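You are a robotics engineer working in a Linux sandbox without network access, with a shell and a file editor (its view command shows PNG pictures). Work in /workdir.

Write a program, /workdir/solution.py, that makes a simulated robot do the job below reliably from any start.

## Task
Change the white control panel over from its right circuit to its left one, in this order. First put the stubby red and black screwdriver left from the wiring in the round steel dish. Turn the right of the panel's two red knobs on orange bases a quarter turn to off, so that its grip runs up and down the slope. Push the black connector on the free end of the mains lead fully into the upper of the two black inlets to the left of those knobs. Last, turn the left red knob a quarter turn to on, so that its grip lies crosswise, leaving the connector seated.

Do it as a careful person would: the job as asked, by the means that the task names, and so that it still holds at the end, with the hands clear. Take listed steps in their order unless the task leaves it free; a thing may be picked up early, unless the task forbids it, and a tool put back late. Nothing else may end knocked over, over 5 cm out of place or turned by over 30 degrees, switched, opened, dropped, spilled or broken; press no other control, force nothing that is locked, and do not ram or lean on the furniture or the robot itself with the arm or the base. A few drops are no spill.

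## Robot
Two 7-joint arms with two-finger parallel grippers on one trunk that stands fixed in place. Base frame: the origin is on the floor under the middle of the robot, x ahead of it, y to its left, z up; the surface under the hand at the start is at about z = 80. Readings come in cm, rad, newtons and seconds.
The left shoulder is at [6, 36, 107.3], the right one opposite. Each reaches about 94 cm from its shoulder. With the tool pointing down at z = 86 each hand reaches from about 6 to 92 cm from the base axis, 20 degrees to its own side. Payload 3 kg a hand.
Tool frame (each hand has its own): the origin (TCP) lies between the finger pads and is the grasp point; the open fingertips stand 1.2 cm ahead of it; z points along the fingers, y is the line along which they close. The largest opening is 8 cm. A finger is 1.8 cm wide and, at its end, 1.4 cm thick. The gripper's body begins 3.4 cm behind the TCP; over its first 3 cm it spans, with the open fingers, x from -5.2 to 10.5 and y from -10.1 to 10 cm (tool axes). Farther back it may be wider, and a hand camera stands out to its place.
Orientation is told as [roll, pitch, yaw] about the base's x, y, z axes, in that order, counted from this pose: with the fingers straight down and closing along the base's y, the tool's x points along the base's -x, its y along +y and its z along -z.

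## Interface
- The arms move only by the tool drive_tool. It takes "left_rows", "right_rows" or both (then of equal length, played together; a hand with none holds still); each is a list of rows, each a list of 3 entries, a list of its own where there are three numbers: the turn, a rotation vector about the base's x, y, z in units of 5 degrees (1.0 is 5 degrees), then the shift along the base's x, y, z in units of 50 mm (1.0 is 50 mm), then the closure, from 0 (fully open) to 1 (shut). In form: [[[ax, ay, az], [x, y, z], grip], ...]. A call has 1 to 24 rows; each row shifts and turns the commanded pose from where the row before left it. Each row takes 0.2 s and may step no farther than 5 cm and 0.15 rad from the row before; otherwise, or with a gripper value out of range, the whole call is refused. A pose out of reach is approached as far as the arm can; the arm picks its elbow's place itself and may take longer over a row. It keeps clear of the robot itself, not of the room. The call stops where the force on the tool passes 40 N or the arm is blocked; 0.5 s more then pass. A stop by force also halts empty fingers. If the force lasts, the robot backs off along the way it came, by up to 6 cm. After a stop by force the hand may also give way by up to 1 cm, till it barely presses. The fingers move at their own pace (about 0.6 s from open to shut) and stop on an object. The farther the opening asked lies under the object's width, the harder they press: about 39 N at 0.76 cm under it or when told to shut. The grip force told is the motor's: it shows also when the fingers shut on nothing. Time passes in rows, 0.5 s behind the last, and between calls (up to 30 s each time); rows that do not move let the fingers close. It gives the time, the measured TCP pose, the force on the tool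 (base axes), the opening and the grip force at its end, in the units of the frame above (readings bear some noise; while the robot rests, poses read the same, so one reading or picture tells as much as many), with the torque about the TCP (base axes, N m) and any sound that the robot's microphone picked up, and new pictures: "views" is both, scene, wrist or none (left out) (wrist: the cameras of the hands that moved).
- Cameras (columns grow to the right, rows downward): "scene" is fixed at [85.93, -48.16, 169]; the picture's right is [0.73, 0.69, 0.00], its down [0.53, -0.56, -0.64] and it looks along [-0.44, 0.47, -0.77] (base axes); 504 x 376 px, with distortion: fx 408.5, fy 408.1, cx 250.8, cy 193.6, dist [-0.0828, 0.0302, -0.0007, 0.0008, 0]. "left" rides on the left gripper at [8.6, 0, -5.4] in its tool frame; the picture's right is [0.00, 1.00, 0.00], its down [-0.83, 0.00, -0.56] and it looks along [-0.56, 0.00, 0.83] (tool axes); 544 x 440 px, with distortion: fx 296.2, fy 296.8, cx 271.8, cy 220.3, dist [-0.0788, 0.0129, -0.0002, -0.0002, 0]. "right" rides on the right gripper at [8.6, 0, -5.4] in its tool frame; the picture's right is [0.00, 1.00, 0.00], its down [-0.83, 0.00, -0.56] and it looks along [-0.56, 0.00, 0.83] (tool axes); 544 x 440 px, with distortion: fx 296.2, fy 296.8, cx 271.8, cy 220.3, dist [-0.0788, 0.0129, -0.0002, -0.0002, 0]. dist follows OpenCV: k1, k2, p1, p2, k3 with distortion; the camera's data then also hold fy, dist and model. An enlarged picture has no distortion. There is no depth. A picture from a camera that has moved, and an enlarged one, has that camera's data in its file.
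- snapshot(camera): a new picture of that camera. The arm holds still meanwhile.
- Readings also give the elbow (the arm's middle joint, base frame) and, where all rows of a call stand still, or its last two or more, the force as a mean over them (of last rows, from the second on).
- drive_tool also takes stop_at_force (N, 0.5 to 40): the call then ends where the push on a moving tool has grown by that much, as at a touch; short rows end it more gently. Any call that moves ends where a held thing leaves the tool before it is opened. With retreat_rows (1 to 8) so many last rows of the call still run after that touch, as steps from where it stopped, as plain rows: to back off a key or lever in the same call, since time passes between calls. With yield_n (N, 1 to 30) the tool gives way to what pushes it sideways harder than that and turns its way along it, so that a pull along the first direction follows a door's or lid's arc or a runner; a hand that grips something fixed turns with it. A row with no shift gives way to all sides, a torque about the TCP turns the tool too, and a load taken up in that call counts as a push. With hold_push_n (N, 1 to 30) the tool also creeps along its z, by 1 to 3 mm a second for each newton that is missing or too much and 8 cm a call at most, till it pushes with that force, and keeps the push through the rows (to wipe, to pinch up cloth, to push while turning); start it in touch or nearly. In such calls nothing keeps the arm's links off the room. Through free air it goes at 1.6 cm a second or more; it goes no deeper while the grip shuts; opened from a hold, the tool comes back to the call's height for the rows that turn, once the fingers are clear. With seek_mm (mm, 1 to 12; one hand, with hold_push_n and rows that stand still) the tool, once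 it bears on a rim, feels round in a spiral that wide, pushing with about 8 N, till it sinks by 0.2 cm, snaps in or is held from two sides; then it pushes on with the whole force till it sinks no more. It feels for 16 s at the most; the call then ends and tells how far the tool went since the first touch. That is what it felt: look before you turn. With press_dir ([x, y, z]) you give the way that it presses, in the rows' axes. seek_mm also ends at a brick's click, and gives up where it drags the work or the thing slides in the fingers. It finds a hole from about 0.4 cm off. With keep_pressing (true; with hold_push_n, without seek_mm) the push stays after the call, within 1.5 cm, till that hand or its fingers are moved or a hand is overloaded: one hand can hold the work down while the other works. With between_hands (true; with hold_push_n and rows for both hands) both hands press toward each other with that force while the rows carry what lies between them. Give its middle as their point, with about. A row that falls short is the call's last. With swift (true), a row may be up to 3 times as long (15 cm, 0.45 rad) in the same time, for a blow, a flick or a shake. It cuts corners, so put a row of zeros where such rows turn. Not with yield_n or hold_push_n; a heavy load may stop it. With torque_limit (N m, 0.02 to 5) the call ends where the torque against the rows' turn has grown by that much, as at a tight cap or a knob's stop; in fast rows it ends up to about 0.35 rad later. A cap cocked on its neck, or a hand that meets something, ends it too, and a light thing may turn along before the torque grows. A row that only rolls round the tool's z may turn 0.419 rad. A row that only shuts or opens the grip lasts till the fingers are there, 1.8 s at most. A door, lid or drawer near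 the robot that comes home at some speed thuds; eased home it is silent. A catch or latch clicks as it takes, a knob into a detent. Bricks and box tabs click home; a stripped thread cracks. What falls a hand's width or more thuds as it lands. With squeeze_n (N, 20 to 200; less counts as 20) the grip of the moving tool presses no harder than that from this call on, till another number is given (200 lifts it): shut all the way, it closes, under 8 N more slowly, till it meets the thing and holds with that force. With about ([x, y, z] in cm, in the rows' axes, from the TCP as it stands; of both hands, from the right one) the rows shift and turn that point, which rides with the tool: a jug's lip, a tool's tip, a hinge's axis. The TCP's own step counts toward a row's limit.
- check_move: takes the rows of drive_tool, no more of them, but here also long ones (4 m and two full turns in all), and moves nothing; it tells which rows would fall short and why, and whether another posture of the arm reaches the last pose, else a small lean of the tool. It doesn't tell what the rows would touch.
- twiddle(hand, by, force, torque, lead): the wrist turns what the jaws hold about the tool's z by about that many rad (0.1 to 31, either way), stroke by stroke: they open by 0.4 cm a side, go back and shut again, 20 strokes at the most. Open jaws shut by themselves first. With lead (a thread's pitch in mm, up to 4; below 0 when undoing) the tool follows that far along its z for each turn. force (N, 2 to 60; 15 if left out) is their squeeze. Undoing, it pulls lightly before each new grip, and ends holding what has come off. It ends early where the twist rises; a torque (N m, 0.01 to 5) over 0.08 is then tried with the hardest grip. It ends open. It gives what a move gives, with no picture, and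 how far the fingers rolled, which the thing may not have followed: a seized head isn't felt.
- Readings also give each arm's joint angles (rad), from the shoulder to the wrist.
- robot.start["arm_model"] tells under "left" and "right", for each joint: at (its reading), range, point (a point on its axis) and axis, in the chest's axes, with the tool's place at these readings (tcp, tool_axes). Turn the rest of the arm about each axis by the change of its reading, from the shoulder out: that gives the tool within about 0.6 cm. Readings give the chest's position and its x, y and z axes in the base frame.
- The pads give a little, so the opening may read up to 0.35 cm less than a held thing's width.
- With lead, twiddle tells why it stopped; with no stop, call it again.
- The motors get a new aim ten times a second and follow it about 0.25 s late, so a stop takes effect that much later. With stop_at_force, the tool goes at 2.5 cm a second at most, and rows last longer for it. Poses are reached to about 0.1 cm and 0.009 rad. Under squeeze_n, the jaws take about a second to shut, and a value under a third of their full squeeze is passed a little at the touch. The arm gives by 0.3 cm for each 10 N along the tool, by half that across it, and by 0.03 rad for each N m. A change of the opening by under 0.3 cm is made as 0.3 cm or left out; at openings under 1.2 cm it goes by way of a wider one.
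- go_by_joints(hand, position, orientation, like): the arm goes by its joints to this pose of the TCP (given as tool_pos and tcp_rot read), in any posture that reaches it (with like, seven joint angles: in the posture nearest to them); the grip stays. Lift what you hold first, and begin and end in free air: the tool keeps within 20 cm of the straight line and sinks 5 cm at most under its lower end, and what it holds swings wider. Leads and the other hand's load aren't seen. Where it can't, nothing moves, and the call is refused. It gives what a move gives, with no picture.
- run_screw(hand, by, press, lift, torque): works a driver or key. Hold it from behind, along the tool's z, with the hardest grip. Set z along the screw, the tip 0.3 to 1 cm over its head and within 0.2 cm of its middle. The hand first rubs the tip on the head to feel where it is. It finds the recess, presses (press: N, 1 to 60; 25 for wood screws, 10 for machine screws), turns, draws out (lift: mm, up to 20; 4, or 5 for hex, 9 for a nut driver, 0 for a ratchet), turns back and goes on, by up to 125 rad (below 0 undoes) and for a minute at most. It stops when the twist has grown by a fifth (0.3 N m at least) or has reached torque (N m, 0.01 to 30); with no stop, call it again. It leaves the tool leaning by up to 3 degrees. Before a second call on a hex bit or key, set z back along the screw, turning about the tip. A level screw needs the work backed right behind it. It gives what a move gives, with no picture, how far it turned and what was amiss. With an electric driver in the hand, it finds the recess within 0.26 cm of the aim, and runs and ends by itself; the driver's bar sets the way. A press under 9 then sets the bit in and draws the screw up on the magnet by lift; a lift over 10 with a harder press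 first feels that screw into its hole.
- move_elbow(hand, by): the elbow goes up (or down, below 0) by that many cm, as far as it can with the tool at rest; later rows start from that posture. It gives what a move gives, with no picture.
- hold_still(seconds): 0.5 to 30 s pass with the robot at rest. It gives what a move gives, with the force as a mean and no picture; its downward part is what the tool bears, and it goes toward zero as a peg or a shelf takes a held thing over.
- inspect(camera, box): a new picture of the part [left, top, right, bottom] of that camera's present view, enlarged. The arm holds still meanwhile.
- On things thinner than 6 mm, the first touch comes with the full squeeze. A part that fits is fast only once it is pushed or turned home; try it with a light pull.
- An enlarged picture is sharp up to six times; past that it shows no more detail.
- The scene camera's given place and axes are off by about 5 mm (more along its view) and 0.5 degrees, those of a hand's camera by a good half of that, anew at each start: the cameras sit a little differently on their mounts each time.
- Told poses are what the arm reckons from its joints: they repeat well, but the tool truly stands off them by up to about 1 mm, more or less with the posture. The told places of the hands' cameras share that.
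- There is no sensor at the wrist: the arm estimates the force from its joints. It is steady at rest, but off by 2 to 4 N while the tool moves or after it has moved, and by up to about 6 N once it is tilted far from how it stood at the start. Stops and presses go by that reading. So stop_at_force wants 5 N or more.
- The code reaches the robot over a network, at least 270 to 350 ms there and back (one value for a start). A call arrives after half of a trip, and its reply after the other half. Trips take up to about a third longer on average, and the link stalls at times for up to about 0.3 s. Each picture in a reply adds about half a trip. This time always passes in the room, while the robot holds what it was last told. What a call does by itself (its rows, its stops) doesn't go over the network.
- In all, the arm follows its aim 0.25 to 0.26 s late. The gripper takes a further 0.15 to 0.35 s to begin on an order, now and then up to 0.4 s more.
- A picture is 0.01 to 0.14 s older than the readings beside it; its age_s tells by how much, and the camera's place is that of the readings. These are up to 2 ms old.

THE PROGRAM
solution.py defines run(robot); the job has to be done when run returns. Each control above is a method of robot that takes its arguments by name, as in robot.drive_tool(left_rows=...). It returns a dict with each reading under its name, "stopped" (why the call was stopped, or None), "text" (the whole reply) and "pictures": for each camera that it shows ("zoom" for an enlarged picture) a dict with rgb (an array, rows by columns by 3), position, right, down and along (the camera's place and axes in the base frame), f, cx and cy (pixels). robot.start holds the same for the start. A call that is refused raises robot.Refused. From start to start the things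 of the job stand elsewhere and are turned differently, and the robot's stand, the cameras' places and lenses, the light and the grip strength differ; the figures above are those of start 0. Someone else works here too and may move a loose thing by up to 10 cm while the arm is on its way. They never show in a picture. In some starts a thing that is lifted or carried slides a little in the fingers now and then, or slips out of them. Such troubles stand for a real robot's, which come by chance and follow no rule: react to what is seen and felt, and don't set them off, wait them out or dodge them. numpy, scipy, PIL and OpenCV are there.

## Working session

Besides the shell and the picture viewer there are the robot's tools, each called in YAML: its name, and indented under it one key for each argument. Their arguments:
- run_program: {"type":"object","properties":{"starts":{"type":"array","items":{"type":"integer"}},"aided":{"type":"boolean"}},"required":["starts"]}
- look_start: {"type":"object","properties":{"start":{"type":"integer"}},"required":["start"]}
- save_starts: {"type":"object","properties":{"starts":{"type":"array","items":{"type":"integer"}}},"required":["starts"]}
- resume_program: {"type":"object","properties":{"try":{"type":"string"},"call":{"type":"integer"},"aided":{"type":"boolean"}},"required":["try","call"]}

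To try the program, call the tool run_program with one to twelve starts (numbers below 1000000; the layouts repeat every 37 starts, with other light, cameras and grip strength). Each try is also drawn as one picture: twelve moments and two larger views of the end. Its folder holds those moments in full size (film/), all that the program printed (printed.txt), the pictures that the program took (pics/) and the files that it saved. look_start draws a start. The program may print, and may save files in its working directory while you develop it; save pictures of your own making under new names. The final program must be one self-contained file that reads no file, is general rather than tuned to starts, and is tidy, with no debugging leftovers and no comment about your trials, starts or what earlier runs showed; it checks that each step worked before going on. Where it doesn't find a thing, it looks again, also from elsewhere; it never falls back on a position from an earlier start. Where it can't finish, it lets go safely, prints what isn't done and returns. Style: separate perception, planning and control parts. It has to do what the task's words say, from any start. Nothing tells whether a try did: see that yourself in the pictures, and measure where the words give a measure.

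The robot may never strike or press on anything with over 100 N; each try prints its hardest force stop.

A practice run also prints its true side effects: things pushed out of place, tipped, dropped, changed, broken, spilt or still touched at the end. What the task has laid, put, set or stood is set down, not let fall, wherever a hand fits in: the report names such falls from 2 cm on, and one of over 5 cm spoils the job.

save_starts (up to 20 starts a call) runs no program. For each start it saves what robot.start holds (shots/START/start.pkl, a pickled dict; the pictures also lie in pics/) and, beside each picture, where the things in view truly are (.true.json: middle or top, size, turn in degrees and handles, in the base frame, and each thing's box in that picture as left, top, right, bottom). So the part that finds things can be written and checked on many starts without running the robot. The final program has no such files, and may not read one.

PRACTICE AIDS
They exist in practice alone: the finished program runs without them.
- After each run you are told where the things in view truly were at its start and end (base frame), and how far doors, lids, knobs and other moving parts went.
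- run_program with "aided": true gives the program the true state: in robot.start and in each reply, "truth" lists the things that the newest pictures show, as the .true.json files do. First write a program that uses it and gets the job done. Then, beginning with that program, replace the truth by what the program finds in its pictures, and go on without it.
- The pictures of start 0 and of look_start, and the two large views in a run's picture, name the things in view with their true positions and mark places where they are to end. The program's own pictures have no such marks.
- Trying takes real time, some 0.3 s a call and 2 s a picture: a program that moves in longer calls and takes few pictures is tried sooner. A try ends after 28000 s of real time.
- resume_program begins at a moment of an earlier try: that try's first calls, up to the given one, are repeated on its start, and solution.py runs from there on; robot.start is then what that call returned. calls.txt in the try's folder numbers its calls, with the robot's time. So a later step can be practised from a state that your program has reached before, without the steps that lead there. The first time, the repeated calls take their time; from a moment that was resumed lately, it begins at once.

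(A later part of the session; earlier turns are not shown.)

run_program:
  starts: [41,55,56,57,58,59,60,61,62,63,64,65]
  aided: true

```text
start 41: the program ran to its end; ended at 239 s after 114 calls; force stops 0; side effects: none; picture: runs/027_start41/film.png
truly, at the start (base frame, cm): stubby screwdriver middle [39.6, 10.9, 81.6], turned -82.0 degrees; steel parts dish middle [49.0, -19.1, 82.1], turned -144.0 degrees; right isolator knob middle [84.1, -7.6, 100.6], turned to 90.0 degrees (shut 0.0, open 90.0); mains lead connector middle [57.8, 39.4, 81.0], turned 0.0 degrees; upper power inlet middle [87.4, 10.1, 99.6], turned -90.0 degrees; left isolator knob middle [84.0, 0.7, 100.6], turned to 0.0 degrees (shut 0.0, open 90.0); fifth selector knob middle [90.0, -8.2, 105.3], turned to 0.0 degrees (shut 0.0, open 45.0); fourth selector knob middle [90.0, -1.5, 105.3], turned to 0.0 degrees (shut 0.0, open 45.0); steel armature plate middle [78.6, -0.1, 92.0], turned -90.0 degrees; third selector knob middle [90.0, 5.2, 105.3], turned to 0.0 degrees (shut 0.0, open 45.0); earth leakage switch middle [95.2, -2.5, 109.5], turned to -0.0 degrees (shut 0.0, open 76.0); twelfth breaker switch middle [95.2, -0.4, 109.5], turned to -0.0 degrees (shut 0.0, open 76.0); eleventh breaker switch middle [95.2, 1.4, 109.5], turned to -0.0 degrees (shut 0.0, open 76.0); supply changeover knob middle [86.0, -17.1, 90.5], turned to -45.0 degrees (shut -45.0, open 45.0)
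truly, at the end (base frame, cm): stubby screwdriver middle [49.1, -19.2, 83.0], turned -112.0 degrees; steel parts dish middle [49.0, -19.1, 82.1], turned -144.0 degrees; right isolator knob middle [84.1, -7.6, 100.6], turned to 0.0 degrees (shut 0.0, open 90.0); mains lead connector middle [85.5, 10.1, 101.5], turned -90.0 degrees; upper power inlet middle [87.4, 10.1, 99.6], turned -90.0 degrees; left isolator knob middle [84.0, 0.7, 100.5], turned to 89.9 degrees (shut 0.0, open 90.0)
truly, parts that move: right isolator knob turns from 0 (shut) to 90 (open) degrees: 90 at the start, -0 to 90 on the way, 0 at the end; left isolator knob turns from 0 (shut) to 90 (open) degrees: 0 at the start, 0 to 90 on the way, 89.9 at the end; fifth selector knob turns from 0 (shut) to 45 (open) degrees: 0 at the start, 0 to 0 on the way, 0 at the end; fourth selector knob turns from 0 (shut) to 45 (open) degrees: 0 at the start, 0 to 0 on the way, 0 at the end; third selector knob turns from 0 (shut) to 45 (open) degrees: 0 at the start, 0 to 0 on the way, 0 at the end; earth leakage switch turns from 0 (shut) to 76 (open) degrees: -0 at the start, -0 to -0 on the way, -0 at the end; twelfth breaker switch turns from 0 (shut) to 76 (open) degrees: -0 at the start, -0 to -0 on the way, -0 at the end; eleventh breaker switch turns from 0 (shut) to 76 (open) degrees: -0 at the start, -0 to -0 on the way, -0 at the end
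The job is done.
calls 114 clock 238.9 real 453

start 55: the program ran to its end; ended at 243 s after 114 calls; force stops 0; side effects: none; picture: runs/027_start55/film.png
truly, at the start (base frame, cm): stubby screwdriver middle [34.2, -0.7, 81.6], turned 176.0 degrees; steel parts dish middle [39.2, -20.1, 82.1], turned -67.0 degrees; right isolator knob middle [84.1, -7.6, 100.6], turned to 90.0 degrees (shut 0.0, open 90.0); mains lead connector middle [57.8, 39.4, 81.0], turned 0.0 degrees; upper power inlet middle [87.4, 10.1, 99.6], turned -90.0 degrees; left isolator knob middle [84.0, 0.7, 100.6], turned to 0.0 degrees (shut 0.0, open 90.0); fifth selector knob middle [90.0, -8.2, 105.3], turned to 0.0 degrees (shut 0.0, open 45.0); fourth selector knob middle [90.0, -1.5, 105.3], turned to 0.0 degrees (shut 0.0, open 45.0); earth leakage switch middle [95.2, -2.5, 109.5], turned to -0.0 degrees (shut 0.0, open 76.0); twelfth breaker switch middle [95.2, -0.4, 109.5], turned to -0.0 degrees (shut 0.0, open 76.0); steel armature plate middle [78.6, -0.1, 92.0], turned -90.0 degrees; third selector knob middle [90.0, 5.2, 105.3], turned to 0.0 degrees (shut 0.0, open 45.0); orange earth leakage test button middle [97.8, -2.4, 111.6], slid to -0.0 (shut 0.0, open 0.2); eleventh breaker switch middle [95.2, 1.4, 109.5], turned to -0.0 degrees (shut 0.0, open 76.0); tenth breaker switch middle [95.2, 3.2, 109.5], turned to -0.0 degrees (shut 0.0, open 76.0); supply changeover knob middle [86.0, -17.1, 90.5], turned to -45.0 degrees (shut -45.0, open 45.0)
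truly, at the end (base frame, cm): stubby screwdriver middle [39.3, -20.2, 83.0], turned 174.0 degrees; steel parts dish middle [39.2, -20.1, 82.1], turned -67.0 degrees; right isolator knob middle [84.1, -7.6, 100.6], turned to -0.0 degrees (shut 0.0, open 90.0); mains lead connector middle [85.5, 10.1, 101.5], turned -90.0 degrees; upper power inlet middle [87.4, 10.1, 99.6], turned -90.0 degrees; left isolator knob middle [84.0, 0.7, 100.5], turned to 89.4 degrees (shut 0.0, open 90.0)
truly, parts that move: right isolator knob turns from 0 (shut) to 90 (open) degrees: 90 at the start, -0 to 90 on the way, -0 at the end; left isolator knob turns from 0 (shut) to 90 (open) degrees: 0 at the start, 0 to 90 on the way, 89.4 at the end; fifth selector knob turns from 0 (shut) to 45 (open) degrees: 0 at the start, 0 to 0 on the way, 0 at the end; fourth selector knob turns from 0 (shut) to 45 (open) degrees: 0 at the start, 0 to 0 on the way, 0 at the end; earth leakage switch turns from 0 (shut) to 76 (open) degrees: -0 at the start, -0 to -0 on the way, -0 at the end; twelfth breaker switch turns from 0 (shut) to 76 (open) degrees: -0 at the start, -0 to -0 on the way, -0 at the end; third selector knob turns from 0 (shut) to 45 (open) degrees: 0 at the start, 0 to 0 on the way, 0 at the end; orange earth leakage test button slides from 0 (shut) to 2 (open) mm: -0 at the start, -0 to -0 on the way, -0 at the end
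The job is done.
calls 114 clock 243.3 real 441

start 56: the program ran to its end; ended at 276 s after 133 calls; force stops 1, the hardest at 40 N; side effects: none; picture: runs/027_start56/film.png
truly, at the start (base frame, cm): stubby screwdriver middle [41.5, -4.9, 81.6], turned -76.0 degrees; steel parts dish middle [27.4, -22.4, 82.1], turned -128.0 degrees; right isolator knob middle [74.1, -17.6, 100.6], turned to 90.0 degrees (shut 0.0, open 90.0); mains lead connector middle [47.8, 29.4, 81.0], turned 0.0 degrees; upper power inlet middle [77.4, 0.1, 99.6], turned -90.0 degrees; left isolator knob middle [74.0, -9.3, 100.6], turned to 0.0 degrees (shut 0.0, open 90.0); fifth selector knob middle [80.0, -18.2, 105.3], turned to 0.0 degrees (shut 0.0, open 45.0); fourth selector knob middle [80.0, -11.5, 105.3], turned to 0.0 degrees (shut 0.0, open 45.0); first selector knob middle [80.0, 8.6, 105.3], turned to 0.0 degrees (shut 0.0, open 45.0); earth leakage switch middle [85.2, -12.5, 109.5], turned to -0.0 degrees (shut 0.0, open 76.0); first breaker switch middle [85.2, 9.4, 109.5], turned to -0.0 degrees (shut 0.0, open 76.0); twelfth breaker switch middle [85.2, -10.4, 109.5], turned to -0.0 degrees (shut 0.0, open 76.0); supply changeover knob middle [76.0, -27.1, 90.5], turned to -45.0 degrees (shut -45.0, open 45.0); second breaker switch middle [85.2, 7.6, 109.5], turned to -0.0 degrees (shut 0.0, open 76.0); steel armature plate middle [68.6, -10.1, 92.0], turned -90.0 degrees; orange earth leakage test button middle [87.8, -12.4, 111.6], slid to -0.0 (shut 0.0, open 0.2)
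truly, at the end (base frame, cm): stubby screwdriver middle [27.6, -22.5, 82.8], turned -86.0 degrees; steel parts dish middle [27.4, -22.4, 82.1], turned -128.0 degrees; right isolator knob middle [74.1, -17.6, 100.6], turned to 0.0 degrees (shut 0.0, open 90.0); mains lead connector middle [75.5, 0.1, 101.5], turned -90.0 degrees; upper power inlet middle [77.4, 0.1, 99.6], turned -90.0 degrees; left isolator knob middle [74.0, -9.3, 100.5], turned to 90.0 degrees (shut 0.0, open 90.0)
truly, parts that move: right isolator knob turns from 0 (shut) to 90 (open) degrees: 90 at the start, -0 to 90 on the way, 0 at the end; left isolator knob turns from 0 (shut) to 90 (open) degrees: 0 at the start, 0 to 90 on the way, 90 at the end; fifth selector knob turns from 0 (shut) to 45 (open) degrees: 0 at the start, 0 to 0 on the way, 0 at the end; fourth selector knob turns from 0 (shut) to 45 (open) degrees: 0 at the start, 0 to 0 on the way, 0 at the end; first selector knob turns from 0 (shut) to 45 (open) degrees: 0 at the start, 0 to 0 on the way, 0 at the end; earth leakage switch turns from 0 (shut) to 76 (open) degrees: -0 at the start, -0 to -0 on the way, -0 at the end; first breaker switch turns from 0 (shut) to 76 (open) degrees: -0 at the start, -0 to -0 on the way, -0 at the end; twelfth breaker switch turns from 0 (shut) to 76 (open) degrees: -0 at the start, -0 to -0 on the way, -0 at the end
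Setback: what the left hand held slipped out
The job is done.
calls 133 clock 275.7 real 499

start 57: the program ran to its end; ended at 340 s after 155 calls; force stops 0; side effects: none; picture: runs/027_start57/film.png
truly, at the start (base frame, cm): stubby screwdriver middle [31.3, 12.0, 81.6], turned -148.0 degrees; steel parts dish middle [34.7, -13.8, 82.1], turned 157.0 degrees; right isolator knob middle [74.1, -17.6, 100.6], turned to 90.0 degrees (shut 0.0, open 90.0); mains lead connector middle [47.8, 29.4, 81.0], turned 0.0 degrees; upper power inlet middle [77.4, 0.1, 99.6], turned -90.0 degrees; left isolator knob middle [74.0, -9.3, 100.6], turned to 0.0 degrees (shut 0.0, open 90.0); fifth selector knob middle [80.0, -18.2, 105.3], turned to 0.0 degrees (shut 0.0, open 45.0); fourth selector knob middle [80.0, -11.5, 105.3], turned to 0.0 degrees (shut 0.0, open 45.0); tenth breaker switch middle [85.2, -6.8, 109.5], turned to -0.0 degrees (shut 0.0, open 76.0); third selector knob middle [80.0, -4.8, 105.3], turned to 0.0 degrees (shut 0.0, open 45.0); supply changeover knob middle [76.0, -27.1, 90.5], turned to -45.0 degrees (shut -45.0, open 45.0); ninth breaker switch middle [85.2, -5.0, 109.5], turned to -0.0 degrees (shut 0.0, open 76.0); eighth breaker switch middle [85.2, -3.2, 109.5], turned to -0.0 degrees (shut 0.0, open 76.0); steel armature plate middle [68.6, -10.1, 92.0], turned -90.0 degrees; seventh breaker switch middle [85.2, -1.4, 109.5], turned to -0.0 degrees (shut 0.0, open 76.0); first selector knob middle [80.0, 8.6, 105.3], turned to 0.0 degrees (shut 0.0, open 45.0)
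truly, at the end (base frame, cm): stubby screwdriver middle [34.5, -13.9, 83.0], turned -161.0 degrees; steel parts dish middle [34.7, -13.8, 82.1], turned 157.0 degrees; right isolator knob middle [74.1, -17.6, 100.6], turned to -0.0 degrees (shut 0.0, open 90.0); mains lead connector middle [75.5, 0.1, 101.5], turned -90.0 degrees; upper power inlet middle [77.4, 0.1, 99.6], turned -90.0 degrees; left isolator knob middle [74.0, -9.3, 100.5], turned to 89.8 degrees (shut 0.0, open 90.0)
truly, parts that move: right isolator knob turns from 0 (shut) to 90 (open) degrees: 90 at the start, -0 to 90 on the way, -0 at the end; left isolator knob turns from 0 (shut) to 90 (open) degrees: 0 at the start, 0 to 90 on the way, 89.8 at the end; fifth selector knob turns from 0 (shut) to 45 (open) degrees: 0 at the start, 0 to 0 on the way, 0 at the end; fourth selector knob turns from 0 (shut) to 45 (open) degrees: 0 at the start, 0 to 0 on the way, 0 at the end; tenth breaker switch turns from 0 (shut) to 76 (open) degrees: -0 at the start, -0 to -0 on the way, -0 at the end; third selector knob turns from 0 (shut) to 45 (open) degrees: 0 at the start, 0 to 0 on the way, 0 at the end; supply changeover knob turns from -45 (shut) to 45 (open) degrees: -45 at the start, -45 to -45 on the way, -45 at the end; ninth breaker switch turns from 0 (shut) to 76 (open) degrees: -0 at the start, -0 to -0 on the way, -0 at the end
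Setback: the right fingers met something on their way in
Setback: what the right hand held slipped out
The job is done.
calls 155 clock 339.6 real 646

start 58: the program ran to its end; ended at 241 s after 116 calls; force stops 0; side effects: none; picture: runs/027_start58/film.png
truly, at the start (base frame, cm): stubby screwdriver middle [24.2, 8.8, 81.6], turned 174.0 degrees; steel parts dish middle [32.4, -13.1, 82.1], turned 75.0 degrees; right isolator knob middle [74.1, -17.6, 100.6], turned to 90.0 degrees (shut 0.0, open 90.0); mains lead connector middle [47.8, 29.4, 81.0], turned 0.0 degrees; upper power inlet middle [77.4, 0.1, 99.6], turned -90.0 degrees; left isolator knob middle [74.0, -9.3, 100.6], turned to 0.0 degrees (shut 0.0, open 90.0); fifth selector knob middle [80.0, -18.2, 105.3], turned to 0.0 degrees (shut 0.0, open 45.0); first selector knob middle [80.0, 8.6, 105.3], turned to 0.0 degrees (shut 0.0, open 45.0); fourth selector knob middle [80.0, -11.5, 105.3], turned to 0.0 degrees (shut 0.0, open 45.0); first breaker switch middle [85.2, 9.4, 109.5], turned to -0.0 degrees (shut 0.0, open 76.0); second breaker switch middle [85.2, 7.6, 109.5], turned to -0.0 degrees (shut 0.0, open 76.0); earth leakage switch middle [85.2, -12.5, 109.5], turned to -0.0 degrees (shut 0.0, open 76.0); third breaker switch middle [85.2, 5.8, 109.5], turned to -0.0 degrees (shut 0.0, open 76.0); twelfth breaker switch middle [85.2, -10.4, 109.5], turned to -0.0 degrees (shut 0.0, open 76.0); third selector knob middle [80.0, -4.8, 105.3], turned to 0.0 degrees (shut 0.0, open 45.0); eleventh breaker switch middle [85.2, -8.6, 109.5], turned to -0.0 degrees (shut 0.0, open 76.0)
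truly, at the end (base frame, cm): stubby screwdriver middle [32.3, -13.0, 83.0], turned 173.0 degrees; steel parts dish middle [32.4, -13.1, 82.1], turned 75.0 degrees; right isolator knob middle [74.1, -17.6, 100.6], turned to -0.0 degrees (shut 0.0, open 90.0); mains lead connector middle [75.5, 0.1, 101.5], turned -90.0 degrees; upper power inlet middle [77.4, 0.1, 99.6], turned -90.0 degrees; left isolator knob middle [74.0, -9.3, 100.5], turned to 89.8 degrees (shut 0.0, open 90.0)
truly, parts that move: right isolator knob turns from 0 (shut) to 90 (open) degrees: 90 at the start, -0 to 90 on the way, -0 at the end; left isolator knob turns from 0 (shut) to 90 (open) degrees: 0 at the start, 0 to 90 on the way, 89.8 at the end; fifth selector knob turns from 0 (shut) to 45 (open) degrees: 0 at the start, 0 to 0 on the way, 0 at the end; first selector knob turns from 0 (shut) to 45 (open) degrees: 0 at the start, 0 to 0 on the way, 0 at the end; fourth selector knob turns from 0 (shut) to 45 (open) degrees: 0 at the start, 0 to 0 on the way, 0 at the end; first breaker switch turns from 0 (shut) to 76 (open) degrees: -0 at the start, -0 to -0 on the way, -0 at the end; second breaker switch turns from 0 (shut) to 76 (open) degrees: -0 at the start, -0 to -0 on the way, -0 at the end; earth leakage switch turns from 0 (shut) to 76 (open) degrees: -0 at the start, -0 to -0 on the way, -0 at the end
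The job is done.
calls 116 clock 241.1 real 450

start 59: the program ran to its end; ended at 246 s after 115 calls; force stops 0; side effects: none; picture: runs/027_start59/film.png
truly, at the start (base frame, cm): stubby screwdriver middle [40.8, 14.7, 81.6], turned 122.0 degrees; steel parts dish middle [34.9, -13.5, 82.1], turned -147.0 degrees; right isolator knob middle [74.1, -17.6, 100.6], turned to 90.0 degrees (shut 0.0, open 90.0); mains lead connector middle [47.8, 29.4, 81.0], turned 0.0 degrees; upper power inlet middle [77.4, 0.1, 99.6], turned -90.0 degrees; left isolator knob middle [74.0, -9.3, 100.6], turned to 0.0 degrees (shut 0.0, open 90.0); first selector knob middle [80.0, 8.6, 105.3], turned to 0.0 degrees (shut 0.0, open 45.0); fifth selector knob middle [80.0, -18.2, 105.3], turned to 0.0 degrees (shut 0.0, open 45.0); first breaker switch middle [85.2, 9.4, 109.5], turned to -0.0 degrees (shut 0.0, open 76.0); spray bottle trigger middle [88.6, 44.8, 102.5], turned to -0.0 degrees (shut 0.0, open 20.0); fourth selector knob middle [80.0, -11.5, 105.3], turned to 0.0 degrees (shut 0.0, open 45.0); second breaker switch middle [85.2, 7.6, 109.5], turned to -0.0 degrees (shut 0.0, open 76.0); earth leakage switch middle [85.2, -12.5, 109.5], turned to -0.0 degrees (shut 0.0, open 76.0); twelfth breaker switch middle [85.2, -10.4, 109.5], turned to -0.0 degrees (shut 0.0, open 76.0); third breaker switch middle [85.2, 5.8, 109.5], turned to -0.0 degrees (shut 0.0, open 76.0); orange earth leakage test button middle [87.8, -12.4, 111.6], slid to -0.0 (shut 0.0, open 0.2)
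truly, at the end (base frame, cm): stubby screwdriver middle [35.0, -13.6, 83.0], turned 121.0 degrees; steel parts dish middle [34.9, -13.5, 82.1], turned -147.0 degrees; right isolator knob middle [74.1, -17.6, 100.6], turned to -0.0 degrees (shut 0.0, open 90.0); mains lead connector middle [75.5, 0.1, 101.5], turned -90.0 degrees; upper power inlet middle [77.4, 0.1, 99.6], turned -90.0 degrees; left isolator knob middle [74.0, -9.3, 100.5], turned to 90.0 degrees (shut 0.0, open 90.0)
truly, parts that move: right isolator knob turns from 0 (shut) to 90 (open) degrees: 90 at the start, -0 to 90 on the way, -0 at the end; left isolator knob turns from 0 (shut) to 90 (open) degrees: 0 at the start, 0 to 90 on the way, 90 at the end; first selector knob turns from 0 (shut) to 45 (open) degrees: 0 at the start, 0 to 0 on the way, 0 at the end; fifth selector knob turns from 0 (shut) to 45 (open) degrees: 0 at the start, 0 to 0 on the way, 0 at the end; first breaker switch turns from 0 (shut) to 76 (open) degrees: -0 at the start, -0 to -0 on the way, -0 at the end; spray bottle trigger turns from 0 (shut) to 20 (open) degrees: -0 at the start, -0 to -0 on the way, -0 at the end; fourth selector knob turns from 0 (shut) to 45 (open) degrees: 0 at the start, 0 to 0 on the way, 0 at the end; second breaker switch turns from 0 (shut) to 76 (open) degrees: -0 at the start, -0 to -0 on the way, -0 at the end
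The job is done.
calls 115 clock 246.3 real 445

start 60: the program ran to its end; ended at 235 s after 114 calls; force stops 0; side effects: none; picture: runs/027_start60/film.png
truly, at the start (base frame, cm): stubby screwdriver middle [35.8, -7.8, 81.6], turned -74.0 degrees; steel parts dish middle [29.8, -22.1, 82.1], turned -1.0 degrees; right isolator knob middle [74.1, -7.6, 100.6], turned to 90.0 degrees (shut 0.0, open 90.0); mains lead connector middle [47.8, 39.4, 81.0], turned 0.0 degrees; upper power inlet middle [77.4, 10.1, 99.6], turned -90.0 degrees; left isolator knob middle [74.0, 0.7, 100.6], turned to 0.0 degrees (shut 0.0, open 90.0); fifth selector knob middle [80.0, -8.2, 105.3], turned to 0.0 degrees (shut 0.0, open 45.0); first selector knob middle [80.0, 18.6, 105.3], turned to 0.0 degrees (shut 0.0, open 45.0); fourth selector knob middle [80.0, -1.5, 105.3], turned to 0.0 degrees (shut 0.0, open 45.0); first breaker switch middle [85.2, 19.4, 109.5], turned to -0.0 degrees (shut 0.0, open 76.0); second breaker switch middle [85.2, 17.6, 109.5], turned to -0.0 degrees (shut 0.0, open 76.0); third breaker switch middle [85.2, 15.8, 109.5], turned to -0.0 degrees (shut 0.0, open 76.0); earth leakage switch middle [85.2, -2.5, 109.5], turned to -0.0 degrees (shut 0.0, open 76.0); second selector knob middle [80.0, 11.9, 105.3], turned to 0.0 degrees (shut 0.0, open 45.0); fourth breaker switch middle [85.2, 14.0, 109.5], turned to -0.0 degrees (shut 0.0, open 76.0); fifth breaker switch middle [85.2, 12.2, 109.5], turned to -0.0 degrees (shut 0.0, open 76.0)
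truly, at the end (base frame, cm): stubby screwdriver middle [29.9, -22.3, 83.0], turned -75.0 degrees; steel parts dish middle [29.8, -22.1, 82.1], turned -1.0 degrees; right isolator knob middle [74.1, -7.6, 100.6], turned to -0.0 degrees (shut 0.0, open 90.0); mains lead connector middle [75.5, 10.1, 101.5], turned -90.0 degrees; upper power inlet middle [77.4, 10.1, 99.6], turned -90.0 degrees; left isolator knob middle [74.0, 0.7, 100.5], turned to 89.8 degrees (shut 0.0, open 90.0)
truly, parts that move: right isolator knob turns from 0 (shut) to 90 (open) degrees: 90 at the start, -0 to 90 on the way, -0 at the end; left isolator knob turns from 0 (shut) to 90 (open) degrees: 0 at the start, 0 to 90 on the way, 89.8 at the end; fifth selector knob turns from 0 (shut) to 45 (open) degrees: 0 at the start, 0 to 0 on the way, 0 at the end; first selector knob turns from 0 (shut) to 45 (open) degrees: 0 at the start, 0 to 0 on the way, 0 at the end; fourth selector knob turns from 0 (shut) to 45 (open) degrees: 0 at the start, 0 to 0 on the way, 0 at the end; first breaker switch turns from 0 (shut) to 76 (open) degrees: -0 at the start, -0 to -0 on the way, -0 at the end; second breaker switch turns from 0 (shut) to 76 (open) degrees: -0 at the start, -0 to -0 on the way, -0 at the end; third breaker switch turns from 0 (shut) to 76 (open) degrees: -0 at the start, -0 to -0 on the way, -0 at the end
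The job is done.
calls 114 clock 234.7 real 423

start 61: the program ran to its end; ended at 249 s after 115 calls; force stops 1, the hardest at 40 N; side effects: none; picture: runs/027_start61/film.png
truly, at the start (base frame, cm): stubby screwdriver middle [23.9, -0.9, 81.6], turned 47.0 degrees; steel parts dish middle [27.6, -25.3, 82.1], turned 122.0 degrees; right isolator knob middle [74.1, -22.6, 100.6], turned to 90.0 degrees (shut 0.0, open 90.0); mains lead connector middle [47.8, 24.4, 81.0], turned 0.0 degrees; upper power inlet middle [77.4, -4.9, 99.6], turned -90.0 degrees; left isolator knob middle [74.0, -14.3, 100.6], turned to 0.0 degrees (shut 0.0, open 90.0); fifth selector knob middle [80.0, -23.2, 105.3], turned to 0.0 degrees (shut 0.0, open 45.0); first selector knob middle [80.0, 3.6, 105.3], turned to 0.0 degrees (shut 0.0, open 45.0); first breaker switch middle [85.2, 4.4, 109.5], turned to -0.0 degrees (shut 0.0, open 76.0); second breaker switch middle [85.2, 2.6, 109.5], turned to -0.0 degrees (shut 0.0, open 76.0); fourth selector knob middle [80.0, -16.5, 105.3], turned to 0.0 degrees (shut 0.0, open 45.0); third breaker switch middle [85.2, 0.8, 109.5], turned to -0.0 degrees (shut 0.0, open 76.0); earth leakage switch middle [85.2, -17.5, 109.5], turned to -0.0 degrees (shut 0.0, open 76.0); fourth breaker switch middle [85.2, -1.0, 109.5], turned to -0.0 degrees (shut 0.0, open 76.0); second selector knob middle [80.0, -3.1, 105.3], turned to 0.0 degrees (shut 0.0, open 45.0); twelfth breaker switch middle [85.2, -15.4, 109.5], turned to -0.0 degrees (shut 0.0, open 76.0)
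truly, at the end (base frame, cm): stubby screwdriver middle [27.4, -25.3, 83.0], turned 47.0 degrees; steel parts dish middle [27.6, -25.3, 82.1], turned 122.0 degrees; right isolator knob middle [74.1, -22.6, 100.6], turned to 0.0 degrees (shut 0.0, open 90.0); mains lead connector middle [75.5, -4.9, 101.5], turned -90.0 degrees; upper power inlet middle [77.4, -4.9, 99.6], turned -90.0 degrees; left isolator knob middle [74.0, -14.3, 100.5], turned to 90.0 degrees (shut 0.0, open 90.0)
truly, parts that move: right isolator knob turns from 0 (shut) to 90 (open) degrees: 90 at the start, -0 to 90 on the way, 0 at the end; left isolator knob turns from 0 (shut) to 90 (open) degrees: 0 at the start, 0 to 90 on the way, 90 at the end; fifth selector knob turns from 0 (shut) to 45 (open) degrees: 0 at the start, 0 to 0 on the way, 0 at the end; first selector knob turns from 0 (shut) to 45 (open) degrees: 0 at the start, 0 to 0 on the way, 0 at the end; first breaker switch turns from 0 (shut) to 76 (open) degrees: -0 at the start, -0 to -0 on the way, -0 at the end; second breaker switch turns from 0 (shut) to 76 (open) degrees: -0 at the start, -0 to -0 on the way, -0 at the end; fourth selector knob turns from 0 (shut) to 45 (open) degrees: 0 at the start, 0 to 0 on the way, 0 at the end; third breaker switch turns from 0 (shut) to 76 (open) degrees: -0 at the start, -0 to -0 on the way, -0 at the end
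The job is done.
calls 115 clock 249.2 real 456

start 62: the program ran to its end; ended at 233 s after 113 calls; force stops 1, the hardest at 40 N; side effects: none; picture: runs/027_start62/film.png
truly, at the start (base frame, cm): stubby screwdriver middle [45.6, 4.2, 81.6], turned 46.0 degrees; steel parts dish middle [36.7, -19.8, 82.1], turned 115.0 degrees; right isolator knob middle [79.1, -12.6, 100.6], turned to 90.0 degrees (shut 0.0, open 90.0); mains lead connector middle [52.8, 34.4, 81.0], turned 0.0 degrees; upper power inlet middle [82.4, 5.1, 99.6], turned -90.0 degrees; left isolator knob middle [79.0, -4.3, 100.6], turned to 0.0 degrees (shut 0.0, open 90.0); fifth selector knob middle [85.0, -13.2, 105.3], turned to 0.0 degrees (shut 0.0, open 45.0); fourth selector knob middle [85.0, -6.5, 105.3], turned to 0.0 degrees (shut 0.0, open 45.0); supply changeover knob middle [81.0, -22.1, 90.5], turned to -45.0 degrees (shut -45.0, open 45.0); earth leakage switch middle [90.2, -7.5, 109.5], turned to -0.0 degrees (shut 0.0, open 76.0); steel armature plate middle [73.6, -5.1, 92.0], turned -90.0 degrees; twelfth breaker switch middle [90.2, -5.4, 109.5], turned to -0.0 degrees (shut 0.0, open 76.0); first selector knob middle [85.0, 13.6, 105.3], turned to 0.0 degrees (shut 0.0, open 45.0); orange earth leakage test button middle [92.8, -7.4, 111.6], slid to -0.0 (shut 0.0, open 0.2); eleventh breaker switch middle [90.2, -3.6, 109.5], turned to -0.0 degrees (shut 0.0, open 76.0); third selector knob middle [85.0, 0.2, 105.3], turned to 0.0 degrees (shut 0.0, open 45.0)
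truly, at the end (base frame, cm): stubby screwdriver middle [36.6, -19.7, 83.0], turned 46.0 degrees; steel parts dish middle [36.7, -19.8, 82.1], turned 115.0 degrees; right isolator knob middle [79.1, -12.6, 100.6], turned to 0.3 degrees (shut 0.0, open 90.0); mains lead connector middle [80.5, 5.1, 101.5], turned -90.0 degrees; upper power inlet middle [82.4, 5.1, 99.6], turned -90.0 degrees; left isolator knob middle [79.0, -4.3, 100.5], turned to 90.0 degrees (shut 0.0, open 90.0)
truly, parts that move: right isolator knob turns from 0 (shut) to 90 (open) degrees: 90 at the start, -0 to 90 on the way, 0.3 at the end; left isolator knob turns from 0 (shut) to 90 (open) degrees: 0 at the start, 0 to 90 on the way, 90 at the end; fifth selector knob turns from 0 (shut) to 45 (open) degrees: 0 at the start, 0 to 0 on the way, 0 at the end; fourth selector knob turns from 0 (shut) to 45 (open) degrees: 0 at the start, 0 to 0 on the way, 0 at the end; supply changeover knob turns from -45 (shut) to 45 (open) degrees: -45 at the start, -45 to -45 on the way, -45 at the end; earth leakage switch turns from 0 (shut) to 76 (open) degrees: -0 at the start, -0 to -0 on the way, -0 at the end; twelfth breaker switch turns from 0 (shut) to 76 (open) degrees: -0 at the start, -0 to -0 on the way, -0 at the end; first selector knob turns from 0 (shut) to 45 (open) degrees: 0 at the start, 0 to 0 on the way, 0 at the end
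The job is done.
calls 113 clock 232.2 real 419

start 63: the program ran to its end; ended at 238 s after 113 calls; force stops 0; side effects: none; picture: runs/027_start63/film.png
truly, at the start (base frame, cm): stubby screwdriver middle [33.4, 12.0, 81.6], turned 13.0 degrees; steel parts dish middle [35.4, -9.8, 82.1], turned -38.0 degrees; right isolator knob middle [74.1, -12.6, 100.6], turned to 90.0 degrees (shut 0.0, open 90.0); mains lead connector middle [47.8, 34.4, 81.0], turned 0.0 degrees; upper power inlet middle [77.4, 5.1, 99.6], turned -90.0 degrees; left isolator knob middle [74.0, -4.3, 100.6], turned to 0.0 degrees (shut 0.0, open 90.0); first selector knob middle [80.0, 13.6, 105.3], turned to 0.0 degrees (shut 0.0, open 45.0); first breaker switch middle [85.2, 14.4, 109.5], turned to -0.0 degrees (shut 0.0, open 76.0); second breaker switch middle [85.2, 12.6, 109.5], turned to -0.0 degrees (shut 0.0, open 76.0); third breaker switch middle [85.2, 10.8, 109.5], turned to -0.0 degrees (shut 0.0, open 76.0); fourth breaker switch middle [85.2, 9.0, 109.5], turned to -0.0 degrees (shut 0.0, open 76.0); fifth selector knob middle [80.0, -13.2, 105.3], turned to 0.0 degrees (shut 0.0, open 45.0); fourth selector knob middle [80.0, -6.5, 105.3], turned to 0.0 degrees (shut 0.0, open 45.0); second selector knob middle [80.0, 6.9, 105.3], turned to 0.0 degrees (shut 0.0, open 45.0); fifth breaker switch middle [85.2, 7.2, 109.5], turned to -0.0 degrees (shut 0.0, open 76.0); steel armature plate middle [68.6, -5.1, 92.0], turned -90.0 degrees
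truly, at the end (base frame, cm): stubby screwdriver middle [35.7, -9.8, 83.0], turned -48.0 degrees; steel parts dish middle [35.4, -9.8, 82.1], turned -38.0 degrees; right isolator knob middle [74.1, -12.6, 100.6], turned to -0.0 degrees (shut 0.0, open 90.0); mains lead connector middle [75.5, 5.1, 101.5], turned -90.0 degrees; upper power inlet middle [77.4, 5.1, 99.6], turned -90.0 degrees; left isolator knob middle [74.0, -4.3, 100.5], turned to 90.0 degrees (shut 0.0, open 90.0)
truly, parts that move: right isolator knob turns from 0 (shut) to 90 (open) degrees: 90 at the start, -0 to 90 on the way, -0 at the end; left isolator knob turns from 0 (shut) to 90 (open) degrees: 0 at the start, 0 to 90 on the way, 90 at the end; first selector knob turns from 0 (shut) to 45 (open) degrees: 0 at the start, 0 to 0 on the way, 0 at the end; first breaker switch turns from 0 (shut) to 76 (open) degrees: -0 at the start, -0 to -0 on the way, -0 at the end; second breaker switch turns from 0 (shut) to 76 (open) degrees: -0 at the start, -0 to -0 on the way, -0 at the end; third breaker switch turns from 0 (shut) to 76 (open) degrees: -0 at the start, -0 to -0 on the way, -0 at the end; fourth breaker switch turns from 0 (shut) to 76 (open) degrees: -0 at the start, -0 to -0 on the way, -0 at the end; fifth selector knob turns from 0 (shut) to 45 (open) degrees: 0 at the start, 0 to 0 on the way, 0 at the end
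The job is done.
calls 113 clock 237.6 real 425

start 64: the program ran to its end; ended at 239 s after 113 calls; force stops 0; side effects: none; picture: runs/027_start64/film.png
truly, at the start (base frame, cm): stubby screwdriver middle [24.0, -11.9, 81.6], turned 56.0 degrees; steel parts dish middle [38.2, -37.0, 82.1], turned -89.0 degrees; right isolator knob middle [74.1, -22.6, 100.6], turned to 90.0 degrees (shut 0.0, open 90.0); mains lead connector middle [47.8, 24.4, 81.0], turned 0.0 degrees; upper power inlet middle [77.4, -4.9, 99.6], turned -90.0 degrees; left isolator knob middle [74.0, -14.3, 100.6], turned to 0.0 degrees (shut 0.0, open 90.0); first selector knob middle [80.0, 3.6, 105.3], turned to 0.0 degrees (shut 0.0, open 45.0); second selector knob middle [80.0, -3.1, 105.3], turned to 0.0 degrees (shut 0.0, open 45.0); first breaker switch middle [85.2, 4.4, 109.5], turned to -0.0 degrees (shut 0.0, open 76.0); second breaker switch middle [85.2, 2.6, 109.5], turned to -0.0 degrees (shut 0.0, open 76.0); third breaker switch middle [85.2, 0.8, 109.5], turned to -0.0 degrees (shut 0.0, open 76.0); fourth breaker switch middle [85.2, -1.0, 109.5], turned to -0.0 degrees (shut 0.0, open 76.0); third selector knob middle [80.0, -9.8, 105.3], turned to 0.0 degrees (shut 0.0, open 45.0); fifth breaker switch middle [85.2, -2.8, 109.5], turned to -0.0 degrees (shut 0.0, open 76.0); sixth breaker switch middle [85.2, -4.6, 109.5], turned to -0.0 degrees (shut 0.0, open 76.0); fifth selector knob middle [80.0, -23.2, 105.3], turned to 0.0 degrees (shut 0.0, open 45.0)
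truly, at the end (base frame, cm): stubby screwdriver middle [38.2, -37.0, 83.0], turned -64.0 degrees; steel parts dish middle [38.2, -37.0, 82.1], turned -89.0 degrees; right isolator knob middle [74.1, -22.6, 100.6], turned to -0.0 degrees (shut 0.0, open 90.0); mains lead connector middle [75.5, -4.9, 101.5], turned -90.0 degrees; upper power inlet middle [77.4, -4.9, 99.6], turned -90.0 degrees; left isolator knob middle [74.0, -14.3, 100.5], turned to 90.0 degrees (shut 0.0, open 90.0)
truly, parts that move: right isolator knob turns from 0 (shut) to 90 (open) degrees: 90 at the start, -0 to 90 on the way, -0 at the end; left isolator knob turns from 0 (shut) to 90 (open) degrees: 0 at the start, 0 to 90 on the way, 90 at the end; first selector knob turns from 0 (shut) to 45 (open) degrees: 0 at the start, 0 to 0 on the way, 0 at the end; second selector knob turns from 0 (shut) to 45 (open) degrees: 0 at the start, 0 to 0 on the way, 0 at the end; first breaker switch turns from 0 (shut) to 76 (open) degrees: -0 at the start, -0 to -0 on the way, -0 at the end; second breaker switch turns from 0 (shut) to 76 (open) degrees: -0 at the start, -0 to -0 on the way, -0 at the end; third breaker switch turns from 0 (shut) to 76 (open) degrees: -0 at the start, -0 to -0 on the way, -0 at the end; fourth breaker switch turns from 0 (shut) to 76 (open) degrees: -0 at the start, -0 to -0 on the way, -0 at the end
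The job is done.
calls 113 clock 239.1 real 434

start 65: the program ran to its end; ended at 235 s after 113 calls; force stops 0; side effects: none; picture: runs/027_start65/film.png
truly, at the start (base frame, cm): stubby screwdriver middle [31.2, 11.3, 81.6], turned -88.0 degrees; steel parts dish middle [37.8, -11.6, 82.1], turned 92.0 degrees; right isolator knob middle [74.1, -17.6, 100.6], turned to 90.0 degrees (shut 0.0, open 90.0); mains lead connector middle [47.8, 29.4, 81.0], turned 0.0 degrees; upper power inlet middle [77.4, 0.1, 99.6], turned -90.0 degrees; left isolator knob middle [74.0, -9.3, 100.6], turned to 0.0 degrees (shut 0.0, open 90.0); fifth selector knob middle [80.0, -18.2, 105.3], turned to 0.0 degrees (shut 0.0, open 45.0); fourth selector knob middle [80.0, -11.5, 105.3], turned to 0.0 degrees (shut 0.0, open 45.0); earth leakage switch middle [85.2, -12.5, 109.5], turned to -0.0 degrees (shut 0.0, open 76.0); twelfth breaker switch middle [85.2, -10.4, 109.5], turned to -0.0 degrees (shut 0.0, open 76.0); eleventh breaker switch middle [85.2, -8.6, 109.5], turned to -0.0 degrees (shut 0.0, open 76.0); tenth breaker switch middle [85.2, -6.8, 109.5], turned to -0.0 degrees (shut 0.0, open 76.0); third selector knob middle [80.0, -4.8, 105.3], turned to 0.0 degrees (shut 0.0, open 45.0); ninth breaker switch middle [85.2, -5.0, 109.5], turned to -0.0 degrees (shut 0.0, open 76.0); first selector knob middle [80.0, 8.6, 105.3], turned to 0.0 degrees (shut 0.0, open 45.0); eighth breaker switch middle [85.2, -3.2, 109.5], turned to -0.0 degrees (shut 0.0, open 76.0)
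truly, at the end (base frame, cm): stubby screwdriver middle [37.7, -11.6, 83.0], turned -90.0 degrees; steel parts dish middle [37.8, -11.6, 82.1], turned 92.0 degrees; right isolator knob middle [74.1, -17.6, 100.6], turned to 0.0 degrees (shut 0.0, open 90.0); mains lead connector middle [75.5, 0.1, 101.5], turned -90.0 degrees; upper power inlet middle [77.4, 0.1, 99.6], turned -90.0 degrees; left isolator knob middle [74.0, -9.3, 100.5], turned to 90.0 degrees (shut 0.0, open 90.0)
truly, parts that move: right isolator knob turns from 0 (shut) to 90 (open) degrees: 90 at the start, -0 to 90 on the way, 0 at the end; left isolator knob turns from 0 (shut) to 90 (open) degrees: 0 at the start, 0 to 90 on the way, 90 at the end; fifth selector knob turns from 0 (shut) to 45 (open) degrees: 0 at the start, 0 to 0 on the way, 0 at the end; fourth selector knob turns from 0 (shut) to 45 (open) degrees: 0 at the start, 0 to 0 on the way, 0 at the end; earth leakage switch turns from 0 (shut) to 76 (open) degrees: -0 at the start, -0 to -0 on the way, -0 at the end; twelfth breaker switch turns from 0 (shut) to 76 (open) degrees: -0 at the start, -0 to -0 on the way, -0 at the end; eleventh breaker switch turns from 0 (shut) to 76 (open) degrees: -0 at the start, -0 to -0 on the way, -0 at the end; tenth breaker switch turns from 0 (shut) to 76 (open) degrees: -0 at the start, -0 to -0 on the way, -0 at the end
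The job is done.
calls 113 clock 234.4 real 425
```

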